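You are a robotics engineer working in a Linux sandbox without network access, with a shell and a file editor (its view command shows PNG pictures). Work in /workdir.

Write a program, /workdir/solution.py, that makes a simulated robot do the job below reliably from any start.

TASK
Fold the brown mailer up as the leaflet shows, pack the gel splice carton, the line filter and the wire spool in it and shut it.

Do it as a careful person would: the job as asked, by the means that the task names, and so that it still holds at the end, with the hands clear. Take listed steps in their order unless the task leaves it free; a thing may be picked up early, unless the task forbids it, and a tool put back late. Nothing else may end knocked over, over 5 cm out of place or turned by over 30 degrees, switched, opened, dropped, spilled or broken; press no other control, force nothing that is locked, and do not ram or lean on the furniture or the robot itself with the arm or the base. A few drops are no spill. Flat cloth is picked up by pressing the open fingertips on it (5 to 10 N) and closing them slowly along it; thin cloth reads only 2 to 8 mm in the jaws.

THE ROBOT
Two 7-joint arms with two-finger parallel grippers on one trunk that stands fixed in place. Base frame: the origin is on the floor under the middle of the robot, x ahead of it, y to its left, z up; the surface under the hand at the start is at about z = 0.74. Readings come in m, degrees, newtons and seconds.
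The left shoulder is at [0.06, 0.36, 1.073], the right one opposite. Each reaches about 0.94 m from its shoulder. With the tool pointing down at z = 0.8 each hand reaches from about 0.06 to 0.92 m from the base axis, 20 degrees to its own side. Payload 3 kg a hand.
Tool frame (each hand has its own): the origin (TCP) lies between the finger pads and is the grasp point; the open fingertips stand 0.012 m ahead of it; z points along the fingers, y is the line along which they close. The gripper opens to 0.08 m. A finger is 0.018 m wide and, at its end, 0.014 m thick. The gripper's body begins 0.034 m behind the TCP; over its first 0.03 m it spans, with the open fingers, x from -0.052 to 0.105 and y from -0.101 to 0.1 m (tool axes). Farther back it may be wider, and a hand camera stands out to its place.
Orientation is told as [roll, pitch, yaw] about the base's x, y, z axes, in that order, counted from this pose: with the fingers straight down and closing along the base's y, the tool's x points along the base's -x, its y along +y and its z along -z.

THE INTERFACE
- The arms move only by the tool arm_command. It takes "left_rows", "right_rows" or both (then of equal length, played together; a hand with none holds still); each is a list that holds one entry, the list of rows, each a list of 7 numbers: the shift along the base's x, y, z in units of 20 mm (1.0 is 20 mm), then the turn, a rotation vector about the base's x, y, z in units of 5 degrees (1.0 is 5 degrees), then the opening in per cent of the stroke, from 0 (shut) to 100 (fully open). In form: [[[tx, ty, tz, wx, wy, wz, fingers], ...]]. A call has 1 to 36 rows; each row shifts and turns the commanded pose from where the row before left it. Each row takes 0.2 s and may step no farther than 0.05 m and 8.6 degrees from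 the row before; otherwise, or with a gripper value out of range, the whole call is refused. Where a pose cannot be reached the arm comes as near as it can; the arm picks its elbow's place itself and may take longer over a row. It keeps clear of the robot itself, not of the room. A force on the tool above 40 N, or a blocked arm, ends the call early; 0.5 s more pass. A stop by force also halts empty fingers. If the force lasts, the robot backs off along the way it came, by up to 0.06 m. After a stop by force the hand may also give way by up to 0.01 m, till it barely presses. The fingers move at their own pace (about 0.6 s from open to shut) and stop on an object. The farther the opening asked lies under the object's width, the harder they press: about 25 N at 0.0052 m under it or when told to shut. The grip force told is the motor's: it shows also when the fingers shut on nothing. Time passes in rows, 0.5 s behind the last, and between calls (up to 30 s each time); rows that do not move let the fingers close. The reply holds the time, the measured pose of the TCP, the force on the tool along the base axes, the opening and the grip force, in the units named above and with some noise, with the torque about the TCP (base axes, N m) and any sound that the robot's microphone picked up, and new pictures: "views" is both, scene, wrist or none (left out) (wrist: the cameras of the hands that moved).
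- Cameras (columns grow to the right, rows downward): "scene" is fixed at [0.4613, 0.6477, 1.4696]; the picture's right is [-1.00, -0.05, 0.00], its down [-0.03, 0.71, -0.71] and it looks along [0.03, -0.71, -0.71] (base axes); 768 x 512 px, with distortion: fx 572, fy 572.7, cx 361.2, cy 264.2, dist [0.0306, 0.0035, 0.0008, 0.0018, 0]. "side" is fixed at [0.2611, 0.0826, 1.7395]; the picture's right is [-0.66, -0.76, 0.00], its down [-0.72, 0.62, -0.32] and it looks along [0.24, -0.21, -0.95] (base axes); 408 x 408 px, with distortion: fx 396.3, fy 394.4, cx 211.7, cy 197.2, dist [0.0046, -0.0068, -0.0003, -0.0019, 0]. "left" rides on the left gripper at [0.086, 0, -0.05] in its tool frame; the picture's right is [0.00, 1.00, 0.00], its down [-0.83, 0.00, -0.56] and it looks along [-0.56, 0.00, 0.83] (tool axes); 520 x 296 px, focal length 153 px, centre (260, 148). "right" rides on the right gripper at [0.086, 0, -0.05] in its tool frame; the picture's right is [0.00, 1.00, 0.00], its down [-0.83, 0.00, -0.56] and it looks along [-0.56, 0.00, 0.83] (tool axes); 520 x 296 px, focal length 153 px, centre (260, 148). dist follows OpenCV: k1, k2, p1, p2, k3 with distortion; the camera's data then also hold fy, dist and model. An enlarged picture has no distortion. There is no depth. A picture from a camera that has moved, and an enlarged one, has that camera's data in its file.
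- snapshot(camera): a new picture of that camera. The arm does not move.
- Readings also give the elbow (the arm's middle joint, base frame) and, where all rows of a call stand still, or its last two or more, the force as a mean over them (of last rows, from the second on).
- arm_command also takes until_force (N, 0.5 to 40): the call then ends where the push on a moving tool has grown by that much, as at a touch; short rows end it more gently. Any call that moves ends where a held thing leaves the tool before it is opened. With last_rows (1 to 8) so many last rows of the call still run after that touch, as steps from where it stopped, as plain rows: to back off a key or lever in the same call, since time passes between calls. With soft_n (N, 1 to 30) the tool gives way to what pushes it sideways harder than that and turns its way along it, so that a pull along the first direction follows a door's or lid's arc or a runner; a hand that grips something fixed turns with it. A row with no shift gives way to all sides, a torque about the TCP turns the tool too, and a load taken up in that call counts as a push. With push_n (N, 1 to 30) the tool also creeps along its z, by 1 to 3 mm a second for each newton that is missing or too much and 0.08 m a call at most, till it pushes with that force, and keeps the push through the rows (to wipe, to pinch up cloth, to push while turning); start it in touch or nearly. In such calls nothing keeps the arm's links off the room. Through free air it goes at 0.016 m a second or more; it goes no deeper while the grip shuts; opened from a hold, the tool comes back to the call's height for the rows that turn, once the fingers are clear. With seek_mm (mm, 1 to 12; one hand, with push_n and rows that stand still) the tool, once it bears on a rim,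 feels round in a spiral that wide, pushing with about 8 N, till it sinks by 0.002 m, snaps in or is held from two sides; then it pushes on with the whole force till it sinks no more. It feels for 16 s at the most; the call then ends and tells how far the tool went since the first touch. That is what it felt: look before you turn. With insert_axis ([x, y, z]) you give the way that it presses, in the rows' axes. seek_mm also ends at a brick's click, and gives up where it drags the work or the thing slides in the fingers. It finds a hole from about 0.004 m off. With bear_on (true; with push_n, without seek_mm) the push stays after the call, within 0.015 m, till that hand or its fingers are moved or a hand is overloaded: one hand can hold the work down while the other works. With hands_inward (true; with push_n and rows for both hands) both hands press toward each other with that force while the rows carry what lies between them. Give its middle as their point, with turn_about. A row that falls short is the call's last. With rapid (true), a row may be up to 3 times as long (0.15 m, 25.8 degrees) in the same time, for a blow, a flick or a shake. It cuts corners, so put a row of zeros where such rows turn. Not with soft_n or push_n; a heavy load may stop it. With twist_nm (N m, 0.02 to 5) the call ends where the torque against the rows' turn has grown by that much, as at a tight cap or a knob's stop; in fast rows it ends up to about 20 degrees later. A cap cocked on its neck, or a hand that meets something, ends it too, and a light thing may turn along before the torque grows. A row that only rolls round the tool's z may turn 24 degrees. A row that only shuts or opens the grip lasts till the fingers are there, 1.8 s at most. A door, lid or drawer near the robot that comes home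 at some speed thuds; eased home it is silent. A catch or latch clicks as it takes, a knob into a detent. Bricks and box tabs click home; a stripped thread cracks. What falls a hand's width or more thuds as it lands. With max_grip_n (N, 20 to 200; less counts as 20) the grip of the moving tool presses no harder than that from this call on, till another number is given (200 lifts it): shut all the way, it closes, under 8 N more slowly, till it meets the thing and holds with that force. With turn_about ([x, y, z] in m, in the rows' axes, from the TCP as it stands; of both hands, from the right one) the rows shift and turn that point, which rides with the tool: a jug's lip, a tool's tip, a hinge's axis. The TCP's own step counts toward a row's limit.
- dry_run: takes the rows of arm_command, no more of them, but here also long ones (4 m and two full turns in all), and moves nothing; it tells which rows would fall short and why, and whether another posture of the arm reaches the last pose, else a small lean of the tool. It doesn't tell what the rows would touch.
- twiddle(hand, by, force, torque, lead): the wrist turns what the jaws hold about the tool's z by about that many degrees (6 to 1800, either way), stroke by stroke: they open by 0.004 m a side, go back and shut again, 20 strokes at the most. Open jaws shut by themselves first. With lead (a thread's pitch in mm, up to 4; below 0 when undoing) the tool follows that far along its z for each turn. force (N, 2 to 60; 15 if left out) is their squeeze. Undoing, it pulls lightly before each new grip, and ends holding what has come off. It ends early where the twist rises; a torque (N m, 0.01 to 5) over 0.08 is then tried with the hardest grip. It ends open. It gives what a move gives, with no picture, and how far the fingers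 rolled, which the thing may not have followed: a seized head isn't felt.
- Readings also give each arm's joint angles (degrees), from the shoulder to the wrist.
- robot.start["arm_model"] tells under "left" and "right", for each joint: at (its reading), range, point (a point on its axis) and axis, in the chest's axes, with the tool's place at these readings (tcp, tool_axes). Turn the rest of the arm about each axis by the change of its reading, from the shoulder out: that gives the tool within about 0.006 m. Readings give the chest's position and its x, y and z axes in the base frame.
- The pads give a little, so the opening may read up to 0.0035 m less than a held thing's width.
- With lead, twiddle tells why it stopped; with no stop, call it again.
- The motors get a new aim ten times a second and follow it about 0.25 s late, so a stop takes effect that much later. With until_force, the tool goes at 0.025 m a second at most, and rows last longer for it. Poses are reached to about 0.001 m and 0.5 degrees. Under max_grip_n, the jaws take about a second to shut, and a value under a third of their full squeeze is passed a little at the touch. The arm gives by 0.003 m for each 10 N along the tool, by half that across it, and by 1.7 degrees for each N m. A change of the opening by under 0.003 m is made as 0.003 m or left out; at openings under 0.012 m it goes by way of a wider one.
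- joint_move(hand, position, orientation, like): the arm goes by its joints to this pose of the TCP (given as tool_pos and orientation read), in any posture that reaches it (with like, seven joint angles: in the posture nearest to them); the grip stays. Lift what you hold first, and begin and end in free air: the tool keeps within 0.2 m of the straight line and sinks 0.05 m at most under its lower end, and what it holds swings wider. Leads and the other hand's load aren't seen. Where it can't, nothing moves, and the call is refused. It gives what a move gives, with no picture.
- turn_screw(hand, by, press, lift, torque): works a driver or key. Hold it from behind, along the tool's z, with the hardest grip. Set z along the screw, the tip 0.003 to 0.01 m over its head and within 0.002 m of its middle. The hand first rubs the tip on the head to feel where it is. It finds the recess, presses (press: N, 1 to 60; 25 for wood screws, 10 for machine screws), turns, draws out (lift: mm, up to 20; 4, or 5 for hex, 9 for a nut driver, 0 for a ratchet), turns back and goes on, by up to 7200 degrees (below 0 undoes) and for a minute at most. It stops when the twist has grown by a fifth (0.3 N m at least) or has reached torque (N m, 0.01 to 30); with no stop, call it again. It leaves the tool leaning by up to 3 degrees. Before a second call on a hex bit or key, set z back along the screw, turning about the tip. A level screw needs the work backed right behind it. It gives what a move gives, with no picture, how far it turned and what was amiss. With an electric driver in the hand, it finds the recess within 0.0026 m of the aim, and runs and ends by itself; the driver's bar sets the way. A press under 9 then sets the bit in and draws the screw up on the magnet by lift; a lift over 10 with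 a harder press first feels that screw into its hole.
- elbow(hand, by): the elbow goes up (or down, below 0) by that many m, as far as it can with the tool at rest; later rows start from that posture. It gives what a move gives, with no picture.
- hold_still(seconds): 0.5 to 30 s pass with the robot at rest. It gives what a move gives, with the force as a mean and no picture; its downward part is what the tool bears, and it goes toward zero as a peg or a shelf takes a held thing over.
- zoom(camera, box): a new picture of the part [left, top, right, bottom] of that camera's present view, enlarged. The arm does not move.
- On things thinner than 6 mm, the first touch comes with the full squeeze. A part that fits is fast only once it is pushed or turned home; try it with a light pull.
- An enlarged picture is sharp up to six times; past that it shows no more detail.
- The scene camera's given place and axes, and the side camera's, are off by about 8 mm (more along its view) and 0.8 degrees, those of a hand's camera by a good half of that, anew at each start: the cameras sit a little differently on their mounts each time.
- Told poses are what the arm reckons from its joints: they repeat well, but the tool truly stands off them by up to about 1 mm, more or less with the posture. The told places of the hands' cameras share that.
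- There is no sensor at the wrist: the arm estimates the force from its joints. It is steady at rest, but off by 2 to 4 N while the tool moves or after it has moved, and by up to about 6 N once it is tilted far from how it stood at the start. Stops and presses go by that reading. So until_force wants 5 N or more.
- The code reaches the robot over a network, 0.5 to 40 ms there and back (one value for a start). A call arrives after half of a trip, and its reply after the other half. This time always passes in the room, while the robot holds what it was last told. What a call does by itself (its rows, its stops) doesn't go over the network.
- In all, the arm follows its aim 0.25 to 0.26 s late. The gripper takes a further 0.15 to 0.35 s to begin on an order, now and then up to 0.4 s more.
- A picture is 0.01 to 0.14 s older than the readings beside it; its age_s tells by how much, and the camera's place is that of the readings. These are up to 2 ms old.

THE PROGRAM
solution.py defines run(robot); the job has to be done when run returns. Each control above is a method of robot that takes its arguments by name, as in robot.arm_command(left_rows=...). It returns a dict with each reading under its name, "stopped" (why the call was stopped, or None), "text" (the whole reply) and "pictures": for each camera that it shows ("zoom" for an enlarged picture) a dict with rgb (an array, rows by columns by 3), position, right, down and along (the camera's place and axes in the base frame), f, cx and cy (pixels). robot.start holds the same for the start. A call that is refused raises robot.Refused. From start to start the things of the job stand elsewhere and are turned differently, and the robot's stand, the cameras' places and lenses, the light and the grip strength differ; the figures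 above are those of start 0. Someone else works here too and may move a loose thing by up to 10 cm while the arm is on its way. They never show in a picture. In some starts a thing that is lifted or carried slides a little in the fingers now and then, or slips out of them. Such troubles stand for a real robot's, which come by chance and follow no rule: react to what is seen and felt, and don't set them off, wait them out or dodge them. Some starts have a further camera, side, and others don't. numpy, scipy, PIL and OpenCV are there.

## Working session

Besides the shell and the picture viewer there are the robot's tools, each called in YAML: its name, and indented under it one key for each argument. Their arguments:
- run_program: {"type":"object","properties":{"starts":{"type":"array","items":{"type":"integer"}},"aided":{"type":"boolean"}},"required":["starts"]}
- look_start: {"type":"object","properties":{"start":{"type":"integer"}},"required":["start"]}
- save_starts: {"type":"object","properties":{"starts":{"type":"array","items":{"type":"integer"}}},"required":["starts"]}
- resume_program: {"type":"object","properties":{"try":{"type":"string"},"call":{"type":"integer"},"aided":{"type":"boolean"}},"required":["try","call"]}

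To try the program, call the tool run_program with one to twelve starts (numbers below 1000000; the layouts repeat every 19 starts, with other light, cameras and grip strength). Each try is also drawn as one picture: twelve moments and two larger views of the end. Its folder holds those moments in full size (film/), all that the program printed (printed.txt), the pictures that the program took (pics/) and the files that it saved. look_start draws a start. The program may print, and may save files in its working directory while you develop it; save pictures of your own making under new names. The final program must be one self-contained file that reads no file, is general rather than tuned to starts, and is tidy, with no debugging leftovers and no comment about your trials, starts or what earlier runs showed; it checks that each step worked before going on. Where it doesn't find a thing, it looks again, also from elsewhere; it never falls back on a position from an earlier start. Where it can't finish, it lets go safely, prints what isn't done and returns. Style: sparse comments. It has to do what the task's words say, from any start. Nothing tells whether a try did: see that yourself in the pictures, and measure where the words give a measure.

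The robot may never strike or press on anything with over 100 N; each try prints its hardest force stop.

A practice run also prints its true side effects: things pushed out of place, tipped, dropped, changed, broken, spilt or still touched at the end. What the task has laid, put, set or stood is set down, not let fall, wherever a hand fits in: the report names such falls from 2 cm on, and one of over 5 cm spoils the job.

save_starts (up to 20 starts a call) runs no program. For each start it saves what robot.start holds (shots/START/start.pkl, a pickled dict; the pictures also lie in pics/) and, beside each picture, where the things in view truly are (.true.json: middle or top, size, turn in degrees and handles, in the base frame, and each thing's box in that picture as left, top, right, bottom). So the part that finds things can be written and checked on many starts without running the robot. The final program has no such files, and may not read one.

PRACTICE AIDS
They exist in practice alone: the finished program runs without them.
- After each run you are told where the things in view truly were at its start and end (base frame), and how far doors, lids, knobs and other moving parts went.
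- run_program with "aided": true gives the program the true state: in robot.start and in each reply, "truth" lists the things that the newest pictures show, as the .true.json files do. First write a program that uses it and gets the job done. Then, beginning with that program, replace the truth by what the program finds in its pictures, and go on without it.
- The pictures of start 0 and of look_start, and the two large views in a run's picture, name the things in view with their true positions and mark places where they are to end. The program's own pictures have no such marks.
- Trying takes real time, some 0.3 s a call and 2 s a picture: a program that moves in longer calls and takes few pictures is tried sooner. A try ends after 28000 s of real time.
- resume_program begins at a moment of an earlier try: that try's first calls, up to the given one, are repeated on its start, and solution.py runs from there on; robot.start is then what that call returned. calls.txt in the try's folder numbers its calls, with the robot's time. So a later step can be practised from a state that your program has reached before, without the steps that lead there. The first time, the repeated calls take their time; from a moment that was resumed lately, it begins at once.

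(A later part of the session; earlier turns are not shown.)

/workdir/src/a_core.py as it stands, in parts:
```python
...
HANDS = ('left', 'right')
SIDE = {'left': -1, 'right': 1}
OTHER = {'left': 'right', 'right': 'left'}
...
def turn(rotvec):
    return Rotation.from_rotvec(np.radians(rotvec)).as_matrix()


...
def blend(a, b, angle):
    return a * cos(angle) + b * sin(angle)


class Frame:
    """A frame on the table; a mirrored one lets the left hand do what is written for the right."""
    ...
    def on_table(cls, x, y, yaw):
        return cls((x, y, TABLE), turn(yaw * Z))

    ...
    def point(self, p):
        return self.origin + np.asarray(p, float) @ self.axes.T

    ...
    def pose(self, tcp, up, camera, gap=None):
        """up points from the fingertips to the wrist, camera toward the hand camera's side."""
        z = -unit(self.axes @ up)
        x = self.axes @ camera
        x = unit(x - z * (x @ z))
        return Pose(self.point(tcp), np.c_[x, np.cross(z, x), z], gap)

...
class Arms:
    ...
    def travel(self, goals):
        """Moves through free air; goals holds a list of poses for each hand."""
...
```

```bash
cd /workdir; cat dev/main.py dev/aid.py dev/mk dev/marks dev/layouts.py dev/topview.py dev/sheet.py; python3 dev/layouts.py
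```

```text
def place(j,a):
    b=j.box; hold=b.tips((0,20,11),Z,-Y,80)
    a.travel({'left':[shifted(hold,100*Z)],'right':[j.rest('right')]}); a.go('left',hold,step=15); a.press('left',10)
    a.go('left',shifted(a.aim['left'],-24*b.axes[:,1]),step=4,push_n=12); a.go('left',backed(a.aim['left'],100))
def front(j,a): j.raise_front_wall()
def ears_r(j,a):
    j.take_front_wall('left'); j.locate()
    j.fold_back_ear('right',127); j.fold_front_ear('right'); j.withdraw('right',20); j.let_go('left')
def ears_l(j,a):
    j.take_front_wall('right'); j.locate()
    j.fold_back_ear('left',88); j.fold_front_ear('left'); j.withdraw('left',20)
def back(j,a):
    a.grip('right',30); a.go('right',j.on_front_wall(j.box,'right',83,lean=0),step=10); a.grip('right',0); j.locate()
    j.raise_back_wall()
def roll_r(j,a):
    j.roll_side('right',14)
    if not a.clicks: raise Trouble('no click')
    j.withdraw('right',20)
def roll_l(j,a): j.take_lid_corner('right',87); j.locate(); j.bear_down('right',12); j.roll_side('left',0); j.withdraw('left',20)
def pack(j,a):
    for name,x,floor in (('gel splice carton',22,3),('line filter',-26,3),('wire spool',22,20)):
        t=things(j.robot.snapshot(camera='scene')).get(name) or things(j.robot.snapshot(camera='left')).get(name) or things(j.robot.snapshot(camera='right'))[name]
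        it=Item(np.array(t['centre'][:2])*1000,t['yaw'] if name!='wire spool' else 0,t['size'][1]*1000,t['size'][2]*1000)
        h='left' if it.at[1]>0 else 'right'
        if j.__dict__.get('lasthand',h)!=h: a.travel({j.lasthand:[j.rest(j.lasthand)]})
        j.pack_item(h,it,x,floor); j.lasthand=h
    a.travel({h:[j.rest(h)]})
    print({n:(j.box.local(np.array(t['centre'])*1000),t['yaw'],t['tilt']) for n,t in j.truth().items() if n in('gel splice carton','line filter','wire spool')})
def wing_r(j,a):
    j.take_tuck('left'); j.bear_down('left',8); out=j.fold_wing('right'); a.go('right',*out,step=12); j.show('free','right'); j.withdraw('right',20); j.let_go('left',50)
def wing_l(j,a):
    j.take_tuck('right'); j.bear_down('right',8); out=j.fold_wing('left'); j.fold_tuck('right'); a.go('left',*out,step=12); j.show('free','left'); j.withdraw('left',20); j.let_go('right',50); j.show('end')
def shut(j,a):
    j.steady('right'); j.shut_lid('left')
    a.go('left',shifted(a.aim['left'],-12*Z),step=1.5,until_force=8); j.show('touch','left'); j.bear_down('left',12); a.wait(10); a.go('left',backed(a.aim['left'],80),step=10); j.show('free','left'); j.withdraw('left',10); j.withdraw('right',40); a.wait(20); j.show('end')
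STAGES=[place,front,ears_r,ears_l,back,roll_r,roll_l,pack,wing_r,wing_l,shut]


np.set_printoptions(precision=1, suppress=True, linewidth=170)
def things(r): return {t['name'].replace('brown mailer ', ''): t for t in r.get('truth') or []}
def short(n): return ''.join(w[0] for w in n.split()).upper() if ' ' in n else n
class Dev(Folder):
    def __init__(s, robot):
        s.robot = robot; s.arms = Arms(robot); s.T = {}
        for h in HANDS:
            if s.arms.width(h) < 12: s.arms.aim[h] = s.arms.aim[h]._replace(gap=0)
        s.cams = robot.start.get('pictures') or {}
    def truth(s, at=(0, 40, 60), size=480):
        if 'scene' not in s.cams: s.cams = s.robot.snapshot(camera='scene')['pictures']
        c = s.cams['scene']; d = (s.box.point(at) if hasattr(s, 'box') else np.array([450, 0, 780])) / 1000 - c['position']; z = d @ c['along']
        a = min(384, c['f'] * size / 1000 / z / 2); b = a * 2 / 3
        u = np.clip(c['cx'] + c['f'] * (d @ c['right']) / z, a, 768 - a); v = np.clip(c['cy'] + c['f'] * (d @ c['down']) / z, b, 512 - b)
        s.T = things(s.robot.zoom(camera='scene', box=[int(u - a), int(v - b), int(u + a), int(v + b)])); return s.T
    def locate(s):
        m = s.truth()['brown mailer']; s.box = Frame.on_table(m['centre'][0] * 1000, m['centre'][1] * 1000, m['yaw'])
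    def show(s, tag, hand='right', **k):
        T = s.truth(**k); m = T.get('brown mailer'); a = s.arms
        print(f"{tag:10s} t{a.last['time_s']:.0f} {hand[0]} F{a.force(hand) @ s.box.axes} P{s.box.local(a.measured(hand).p)} e{(a.measured(hand).p - a.aim[hand].p) @ s.box.axes} w{a.width(hand):.1f}/{a.aim[hand].gap:.0f} g{a.last[hand+'_grasp_force']:.0f} c{a.clicks}",
              ' '.join(f"{short(n)}={t['now']:.0f}" for n, t in sorted(T.items()) if 'now' in t and abs(t['now']) > 1.5 and not (s.arms.last['time_s']>290 and FIRST in('pack','wing_r','wing_l','shut') and ('ear' in n or 'er wall' in n or 'top' in n))),
              f"| {s.box.local(np.array(m['centre']) * 1000)} y{m['yaw']:.0f} t{m['tilt']}" if m else '')
    def mark(s, name): s.arms.wait(0.5); print('##', name, 't', s.arms.last['time_s'], s.arms.last['left_joint angles'], s.arms.last['right_joint angles'])
def run(robot):
    import traceback
    try: stages(Dev(robot))
    except Trouble as e: print('TROUBLE', e, [f'{f.name}:{f.lineno}' for f in traceback.extract_tb(e.__traceback__)][1:-1])
def stages(j):
    on = False; j.locate()
    for f in STAGES:
        on |= f.__name__ == FIRST
        if on: f(j, j.arms); j.mark(f.__name__); j.locate()
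        if f.__name__ == LAST: break
#!/bin/bash
cd /workdir; (cat src/a_core.py src/c_fold.py dev/aid.py dev/main.py; echo "FIRST,LAST='$1','$2'") > solution.py; python3 -m py_compile solution.py
#!/usr/bin/env python3
import sys,glob
d=sorted(glob.glob('/workdir/runs/*'))[-1] if len(sys.argv)<2 else glob.glob(f'/workdir/runs/{int(sys.argv[1]):03d}_*')[0]
C=[l.split() for l in open(d+'/calls.txt')]
print(d.split('/')[-1],[(l.split()[1],[c[0] for c in C if c[3]=='hold_still' and abs(float(c[1])-float(l.split(' t ')[1].split()[0]))<0.11]) for l in open(d+'/printed.txt') if l.startswith('##')])
import json,glob,numpy as np,pickle
def layout(i):
    T={}
    for f in glob.glob(f'/workdir/shots/{i}/pics/*.true.json'):
        d=json.load(open(f))
        for t in (d if isinstance(d,list) else d['things']): T[t['name']]=t
    return T
if __name__=='__main__':
  for i in range(19):
    T=layout(i); m=T.get('brown mailer'); s=pickle.load(open(f'/workdir/shots/{i}/start.pkl','rb'))
    o=f"{i:2d} {'S' if 'side' in s['pictures'] else ' '} M {np.round(np.array(m['centre'][:2])*1000)} {m['yaw']:5.0f}"
    for n in('gel splice carton','line filter','wire spool','leaflet'):
        t=T.get(n); o+=f" {n.split()[-1][:4]} "+(f"{t['centre'][0]*1000:4.0f},{t['centre'][1]*1000:4.0f},{t['yaw']:4.0f}" if t else '      -       ')
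    print(o,[f"{n[:12]}@{t['centre'][0]*1000:.0f},{t['centre'][1]*1000:.0f}" for n,t in T.items() if not n.startswith('brown') and n not in('gel splice carton','line filter','wire spool','leaflet') and 'centre' in t and t['centre'][1]<0.45][:3])
import pickle,numpy as np,cv2,sys
def project(c,P):
    d=P-np.array(c['position']); z=d@c['along']; x=d@c['right']/z; y=d@c['down']/z
    if c.get('dist') is not None:
        k1,k2,p1,p2,k3=c['dist']; r=x*x+y*y; g=1+k1*r+k2*r*r+k3*r**3
        x,y=x*g+2*p1*x*y+p2*(r+2*x*x),y*g+p1*(r+2*y*y)+2*p2*x*y
    return c['cx']+c['f']*x-.5,c['cy']+c.get('fy',c['f'])*y-.5,z
I=[]
for i in range(19):
    s=pickle.load(open(f'shots/{i}/start.pkl','rb')); c=s['pictures']['scene']
    Y,X=np.meshgrid(np.arange(0.6,-0.6,-0.004),np.arange(1.0,0.0,-0.004))
    u,v,z=project(c,np.dstack([X,Y,X*0+0.74]))
    im=cv2.remap(c['rgb'],u.astype('f4'),v.astype('f4'),1)[...,::-1].copy()
    for x in(0.1,0.2,0.3,0.4): cv2.line(im,(0,int((1-x)/0.004)),(300,int((1-x)/0.004)),(0,0,255),1)
    cv2.putText(im,str(i),(3,16),0,0.6,(0,255,255),2); I.append(im)
I.append(I[0]*0)
cv2.imwrite('out/s.png',np.vstack([np.hstack(I[i:i+5]) for i in range(0,20,5)]))
import sys,glob,cv2,numpy as np,os
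# sheet.py run-number [pattern] [cols] [width] [first] [last]
a=sys.argv[1:]+[None]*6
d=sorted(glob.glob('/workdir/runs/*'))[-1] if a[0] in(None,'-') else glob.glob(f'/workdir/runs/{int(a[0]):03d}_*')[0]
pat=a[1] or 'zoom'; cols=int(a[2] or 3); W=int(a[3] or 480)
f=sorted(glob.glob(f'{d}/pics/*{pat}*.png')) if pat!='film' else sorted(glob.glob(f'{d}/film/*.png'))
f=f[int(a[4] or 0):int(a[5]) if a[5] else None]
I=[]
for x in f:
    im=cv2.imread(x); H=W*2//3; s=min(W/im.shape[1],H/im.shape[0]); im=cv2.resize(im,None,fx=s,fy=s,interpolation=cv2.INTER_AREA)
    c=np.zeros((H,W,3),'u1'); c[:im.shape[0],:im.shape[1]]=im[:H,:W]
    cv2.putText(c,os.path.basename(x)[:-4],(3,14),0,0.5,(0,255,255),1); I.append(c)
while len(I)%cols: I.append(I[0]*0)
cv2.imwrite('/workdir/out/s.png',np.vstack([np.hstack(I[i:i+cols]) for i in range(0,len(I),cols)])); print(d,len(f))
 0 S M [452.  21.]  -118 cart  517,-306, -95 filt  484,-231, 176 spoo  643, 288, 145 leaf       -        []
 1 S M [363.  25.]  -101 cart  444,-267, 155 filt  573,-212, 142 spoo  490, 294, -80 leaf       -        []
 2 S M [677.  -7.]    77 cart  495,-335,-173 filt  489,-259,  50 spoo  593, 190,  37 leaf       -        []
 3 S M [496. -47.]   129 cart  542,-302, -42 filt  393,-323, 117 spoo  645, 257,-103 leaf       -        []
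 4 S M [464.  12.]   -88 cart  421,-313, -17 filt  620,-296,-141 spoo  692, 205, -13 leaf  918,  78, -87 []
 5 S M [467.  -9.]   -51 cart  449,-290,-176 filt  585,-267, -26 spoo  791, 243,  53 leaf       -        []
 6 S M [552.  57.]   109 cart  379,-243,-127 filt  649,-231,  94 spoo  682, 260, -74 leaf       -        []
 7 S M [491. 126.]   -83 cart  481,-224,   7 filt  631, -98,  33 spoo  671, 369,-129 leaf       -        []
 8 S M [446.  49.]   -92 cart  581,-149,-104 filt  361,-244,  73 spoo  724, 237,-102 leaf       -        []
 9 S M [379. -17.]   -76 cart  587,-202, 178 filt  429,-332,-144 spoo  601, 184, -34 leaf  821, -32, -87 []
10 S M [421.  92.]   -62 cart  367,-145,  25 filt  559,-144,  36 spoo  703, 313,   7 leaf       -        []
11 S M [ 380. -103.]   -72 cart  611,-259, -18 filt  416,-400, -45 spoo  492, 223, 154 leaf       -        []
12 S M [554.  42.]   148 cart  696,-290,  11 filt  555,-294,  88 spoo  606, 260, -86 leaf       -        []
13 S M [418.  14.]  -123 cart  407,-345,  72 filt  496,-265,  28 spoo  519, 321, 153 leaf  804, -35, -82 []
14 S M [374.  -9.]  -117 cart  594,-246,-158 filt  365,-260,  -3 spoo  487, 262, -69 leaf  789,  82, -85 []
15 S M [395.  77.]  -111 cart  376,-209,-162 filt  497,-186, 131 spoo  569, 371,  -2 leaf       -        []
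16 S M [371. 151.]   -97 cart  404,-166, 101 filt  595, -56, 125 spoo  582, 331,-114 leaf       -        []
17 S M [420.   2.]   -65 cart  418,-287, -90 filt  346,-206, -74 spoo  622, 276,  34 leaf       -        []
18 S M [384. 106.]   -97 cart  369,-262,-102 filt  594,-185,  12 spoo  503, 354, 136 leaf       -        []
```

```bash
cd /workdir; cp start0/pics/000_scene.png out/t.png; python3 - <<'E'
import cv2,numpy as np,pickle
I=[]
for i in (0,2,3,12):
    s=pickle.load(open(f'shots/{i}/start.pkl','rb'))
    I.append(s['pictures']['scene']['rgb'][...,::-1])
cv2.imwrite('out/s.png',np.vstack([np.hstack(I[:2]),np.hstack(I[2:])]))
E
```

```text
(no output)
```

View /workdir/out/s.png

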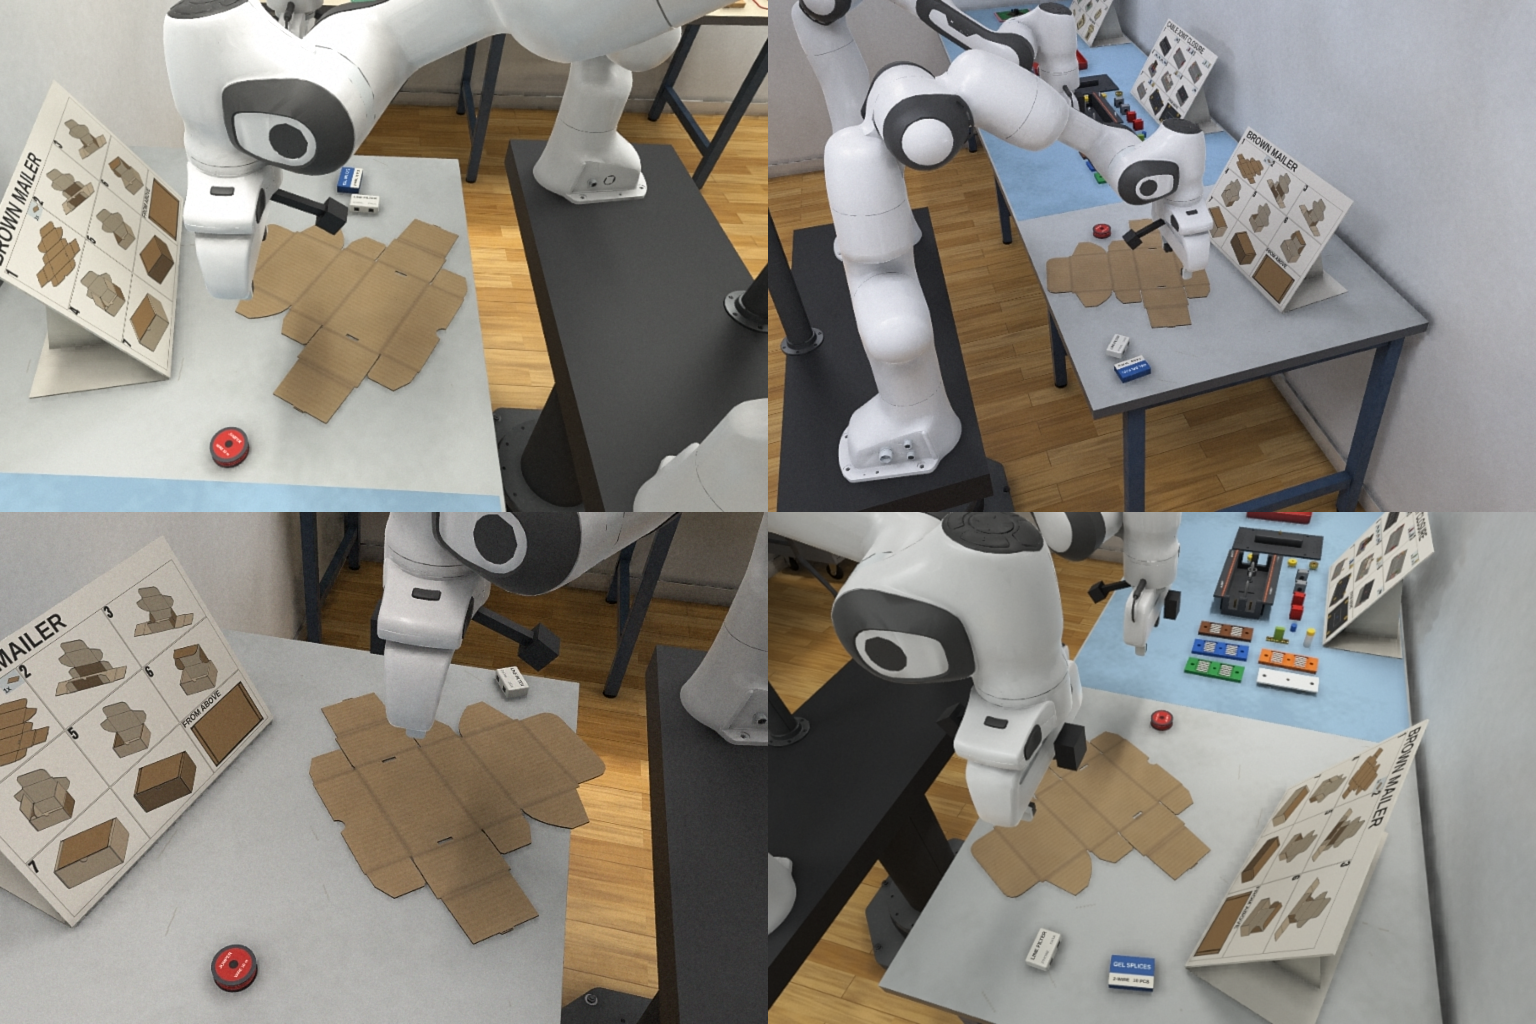

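```bash
cd /workdir; python3 - <<'E'
import glob,cv2,json
for f in glob.glob('runs/0*/pics/*zoom*.png')[:400:60]: print(f,cv2.imread(f).shape)
E
cat > dev/s1.py <<'E'
import pickle
def run(robot):
    a=Arms(robot); out=[]
    def shot(h,box=(0,0,520,296)):
        r=robot.zoom(camera=h,box=list(box)); p=r['pictures']['zoom']
        out.append((h,p,{k:v for k,v in a.last.items() if k not in('pictures','truth')},r.get('truth'))); return r
    base=Frame((0,0,0),np.eye(3))
    a.travel({h:[base.pose((490,-SIDE[h]*170,1110),blend(Z,X,20),-X,80)] for h in HANDS})
    T={}
    for h in HANDS:
        r=shot(h); T.update({t['name']:t for t in r['truth']})
    m=T['brown mailer']; box=Frame.on_table(m['centre'][0]*1000,m['centre'][1]*1000,m['yaw']); c=box.point((0,43,0))
    for h in HANDS:
        s=SIDE[h]; o=OTHER[h]
        a.travel({o:[base.pose((480,s*330,1050),Z,-X,80)]})
        for yaw in (-20*s,100*s):
            d=turn(yaw*Z)@-X
            a.travel({h:[base.pose(c+100*d+260*Z,Z,d,80)]}); shot(h,(110,0,410,215))
        a.travel({h:[base.pose((480,-s*330,1050),Z,-X,80)]})
    print([o[1]['rgb'].shape for o in out],a.last['time_s'])
    pickle.dump(out,open('survey.pkl','wb'))
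E
cat src/a_core.py dev/s1.py > solution.py
```

```text
runs/022_start4/pics/130_zoom.png (512, 768, 3)
runs/042_start4/pics/385_zoom.png (512, 768, 3)
runs/033_start4/pics/144_zoom.png (512, 768, 3)
runs/038_start4/pics/180_zoom.png (512, 768, 3)
runs/044_start4/pics/436_zoom.png (512, 768, 3)
runs/036_start4/pics/134_zoom.png (512, 768, 3)
runs/004_start4/pics/005_zoom.png (296, 520, 3)
```

run_program:
  starts: [2,16]
  aided: true

```text
start 2: the program ran to its end; ended at 23 s after 15 calls; force stops 0; side effects: none; picture: runs/046_start2/film.png
truly, at the start (base frame, m): brown mailer middle [0.677, -0.007, 0.741], turned 77.0 degrees; gel splice carton middle [0.495, -0.335, 0.748], turned -173.0 degrees; brown mailer inside top [0.673, -0.006, 0.743], turned 77.0 degrees; line filter middle [0.489, -0.259, 0.749], turned 50.0 degrees; wire spool middle [0.593, 0.19, 0.748], turned 37.0 degrees; brown mailer left inner wall middle [0.634, -0.197, 0.741], turned to -0.0 degrees (shut 90.0, open 0.0); brown mailer left wall top middle [0.642, -0.162, 0.741], turned to -0.0 degrees (shut 90.0, open 0.0); brown mailer left outer wall middle [0.65, -0.126, 0.741], turned to -0.0 degrees (shut 90.0, open 0.0); brown mailer right lid wing middle [0.535, 0.129, 0.741], turned to 0.0 degrees (shut 90.0, open 0.0); brown mailer left back ear middle [0.572, -0.094, 0.741], turned to 0.0 degrees (shut 90.0, open 0.0); brown mailer left front ear middle [0.735, -0.13, 0.741], turned to -0.0 degrees (shut 90.0, open 0.0); brown mailer right back ear middle [0.619, 0.116, 0.741], turned to 0.0 degrees (shut 90.0, open 0.0); brown mailer tuck flap middle [0.435, 0.047, 0.741], turned to -0.0 degrees (shut 90.0, open 0.0); brown mailer lid middle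 [0.513, 0.03, 0.741], turned to -0.0 degrees (shut 90.0, open 0.0); brown mailer left lid wing middle [0.491, -0.069, 0.741], turned to 0.0 degrees (shut 90.0, open 0.0); brown mailer back wall middle [0.594, 0.012, 0.741], turned to -0.0 degrees (shut 90.0, open 0.0)
truly, at the end (base frame, m): brown mailer middle [0.677, -0.007, 0.741], turned 77.0 degrees; gel splice carton middle [0.495, -0.335, 0.748], turned -173.0 degrees; brown mailer inside top [0.673, -0.006, 0.743], turned 77.0 degrees; line filter middle [0.489, -0.259, 0.749], turned 50.0 degrees; wire spool middle [0.593, 0.19, 0.748], turned 37.0 degrees; brown mailer left inner wall middle [0.634, -0.197, 0.741], turned to -0.0 degrees (shut 90.0, open 0.0); brown mailer right lid wing middle [0.535, 0.129, 0.741], turned to 0.0 degrees (shut 90.0, open 0.0); brown mailer left wall top middle [0.642, -0.162, 0.741], turned to -0.0 degrees (shut 90.0, open 0.0); brown mailer left back ear middle [0.572, -0.094, 0.741], turned to 0.0 degrees (shut 90.0, open 0.0); brown mailer right back ear middle [0.619, 0.116, 0.741], turned to 0.0 degrees (shut 90.0, open 0.0); brown mailer left lid wing middle [0.491, -0.069, 0.741], turned to 0.0 degrees (shut 90.0, open 0.0); brown mailer left outer wall middle [0.65, -0.126, 0.741], turned to -0.0 degrees (shut 90.0, open 0.0); brown mailer right inner wall middle [0.72, 0.183, 0.741], turned to -0.0 degrees (shut 90.0, open 0.0); brown mailer tuck flap middle [0.435, 0.047, 0.741], turned to -0.0 degrees (shut 90.0, open 0.0); splice tray middle [0.735, 0.475, 0.745], turned -1.0 degrees; brown mailer right wall top middle [0.712, 0.148, 0.741], turned to -0.0 degrees (shut 90.0, open 0.0)
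truly, parts that move: brown mailer left inner wall turns from 90 (shut) to 0 (open) degrees: -0 at the start, -0 to -0 on the way, -0 at the end; brown mailer left wall top turns from 90 (shut) to 0 (open) degrees: -0 at the start, -0 to -0 on the way, -0 at the end; brown mailer left outer wall turns from 90 (shut) to 0 (open) degrees: -0 at the start, -0 to -0 on the way, -0 at the end; brown mailer right lid wing turns from 90 (shut) to 0 (open) degrees: 0 at the start, 0 to 0 on the way, 0 at the end; brown mailer left back ear turns from 90 (shut) to 0 (open) degrees: 0 at the start, 0 to 0 on the way, 0 at the end; brown mailer left front ear turns from 90 (shut) to 0 (open) degrees: -0 at the start, -0 to -0 on the way, -0 at the end; brown mailer right back ear turns from 90 (shut) to 0 (open) degrees: 0 at the start, 0 to 0 on the way, 0 at the end; brown mailer tuck flap turns from 90 (shut) to 0 (open) degrees: -0 at the start, -0 to -0 on the way, -0 at the end
[(296, 520, 3), (296, 520, 3), (296, 520, 3), (296, 520, 3), (296, 520, 3), (296, 520, 3)] 23.0

start 16: the program ran to its end; ended at 26 s after 15 calls; force stops 0; side effects: none; picture: runs/046_start16/film.png
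truly, at the start (base frame, m): brown mailer middle [0.371, 0.151, 0.741], turned -97.0 degrees; gel splice carton middle [0.404, -0.166, 0.748], turned 101.0 degrees; brown mailer inside top [0.375, 0.151, 0.743], turned -97.0 degrees; line filter middle [0.595, -0.056, 0.749], turned 125.0 degrees; wire spool middle [0.582, 0.331, 0.748], turned -114.0 degrees; brown mailer left inner wall middle [0.396, 0.344, 0.741], turned to -0.0 degrees (shut 90.0, open 0.0); splice tray middle [0.585, 0.575, 0.745], turned -1.0 degrees; brown mailer left back ear middle [0.468, 0.247, 0.741], turned to 0.0 degrees (shut 90.0, open 0.0); brown mailer left wall top middle [0.391, 0.309, 0.741], turned to -0.0 degrees (shut 90.0, open 0.0); brown mailer left lid wing middle [0.551, 0.23, 0.741], turned to 0.0 degrees (shut 90.0, open 0.0); brown mailer left outer wall middle [0.387, 0.272, 0.741], turned to -0.0 degrees (shut 90.0, open 0.0); splice tray middle [0.585, 0.66, 0.745], turned 2.0 degrees; brown mailer right lid wing middle [0.524, 0.029, 0.741], turned to 0.0 degrees (shut 90.0, open 0.0); tray lid middle [0.76, 0.575, 0.752], turned 0.0 degrees; brown mailer left front ear middle [0.302, 0.269, 0.741], turned to -0.0 degrees (shut 90.0, open 0.0); brown mailer lid middle [0.538, 0.129, 0.741], turned to -0.0 degrees (shut 90.0, open 0.0)
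truly, at the end (base frame, m): brown mailer middle [0.371, 0.151, 0.741], turned -97.0 degrees; gel splice carton middle [0.404, -0.166, 0.748], turned 101.0 degrees; brown mailer inside top [0.375, 0.151, 0.743], turned -97.0 degrees; line filter middle [0.595, -0.056, 0.749], turned 125.0 degrees; wire spool middle [0.582, 0.331, 0.748], turned -114.0 degrees; brown mailer left back ear middle [0.468, 0.247, 0.741], turned to 0.0 degrees (shut 90.0, open 0.0); brown mailer left inner wall middle [0.396, 0.344, 0.741], turned to -0.0 degrees (shut 90.0, open 0.0); brown mailer left wall top middle [0.391, 0.309, 0.741], turned to -0.0 degrees (shut 90.0, open 0.0); brown mailer left outer wall middle [0.387, 0.272, 0.741], turned to -0.0 degrees (shut 90.0, open 0.0); brown mailer left lid wing middle [0.551, 0.23, 0.741], turned to 0.0 degrees (shut 90.0, open 0.0); brown mailer left front ear middle [0.302, 0.269, 0.741], turned to -0.0 degrees (shut 90.0, open 0.0); brown mailer back wall middle [0.455, 0.14, 0.741], turned to -0.0 degrees (shut 90.0, open 0.0); brown mailer lid middle [0.538, 0.129, 0.741], turned to -0.0 degrees (shut 90.0, open 0.0); brown mailer tuck flap middle [0.617, 0.119, 0.741], turned to -0.0 degrees (shut 90.0, open 0.0); brown mailer front wall middle [0.287, 0.162, 0.741], turned to 0.0 degrees (shut 90.0, open 0.0); splice tray middle [0.585, 0.575, 0.745], turned -1.0 degrees
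truly, parts that move: brown mailer left inner wall turns from 90 (shut) to 0 (open) degrees: -0 at the start, -0 to -0 on the way, -0 at the end; brown mailer left back ear turns from 90 (shut) to 0 (open) degrees: 0 at the start, 0 to 0 on the way, 0 at the end; brown mailer left wall top turns from 90 (shut) to 0 (open) degrees: -0 at the start, -0 to -0 on the way, -0 at the end; brown mailer left lid wing turns from 90 (shut) to 0 (open) degrees: 0 at the start, 0 to 0 on the way, 0 at the end; brown mailer left outer wall turns from 90 (shut) to 0 (open) degrees: -0 at the start, -0 to -0 on the way, -0 at the end; brown mailer right lid wing turns from 90 (shut) to 0 (open) degrees: 0 at the start, 0 to 0 on the way, 0 at the end; brown mailer left front ear turns from 90 (shut) to 0 (open) degrees: -0 at the start, -0 to -0 on the way, -0 at the end; brown mailer lid turns from 90 (shut) to 0 (open) degrees: -0 at the start, -0 to -0 on the way, -0 at the end
[(296, 520, 3), (296, 520, 3), (296, 520, 3), (296, 520, 3), (296, 520, 3), (296, 520, 3)] 25.6
```

```bash
cd /workdir; python3 - <<'E'
import pickle,cv2,numpy as np
R=[]
for d in('046_start2','046_start16'):
    o=pickle.load(open(f'runs/{d}/survey.pkl','rb')); I=[cv2.rotate(x[1]['rgb'][...,::-1],cv2.ROTATE_180) for x in o]
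    print([(x[1]['f'],x[1]['cx'],x[1]['cy']) for x in o[1:3]])
    R+=[np.hstack(I[:3]),np.hstack(I[3:])]
cv2.imwrite('out/s.png',np.vstack(R))
E
```

```text
[(153.2, 260.0, 148.0), (210.9, 260.0, 203.8)]
[(153.2, 260.0, 148.0), (210.9, 260.0, 203.8)]
```

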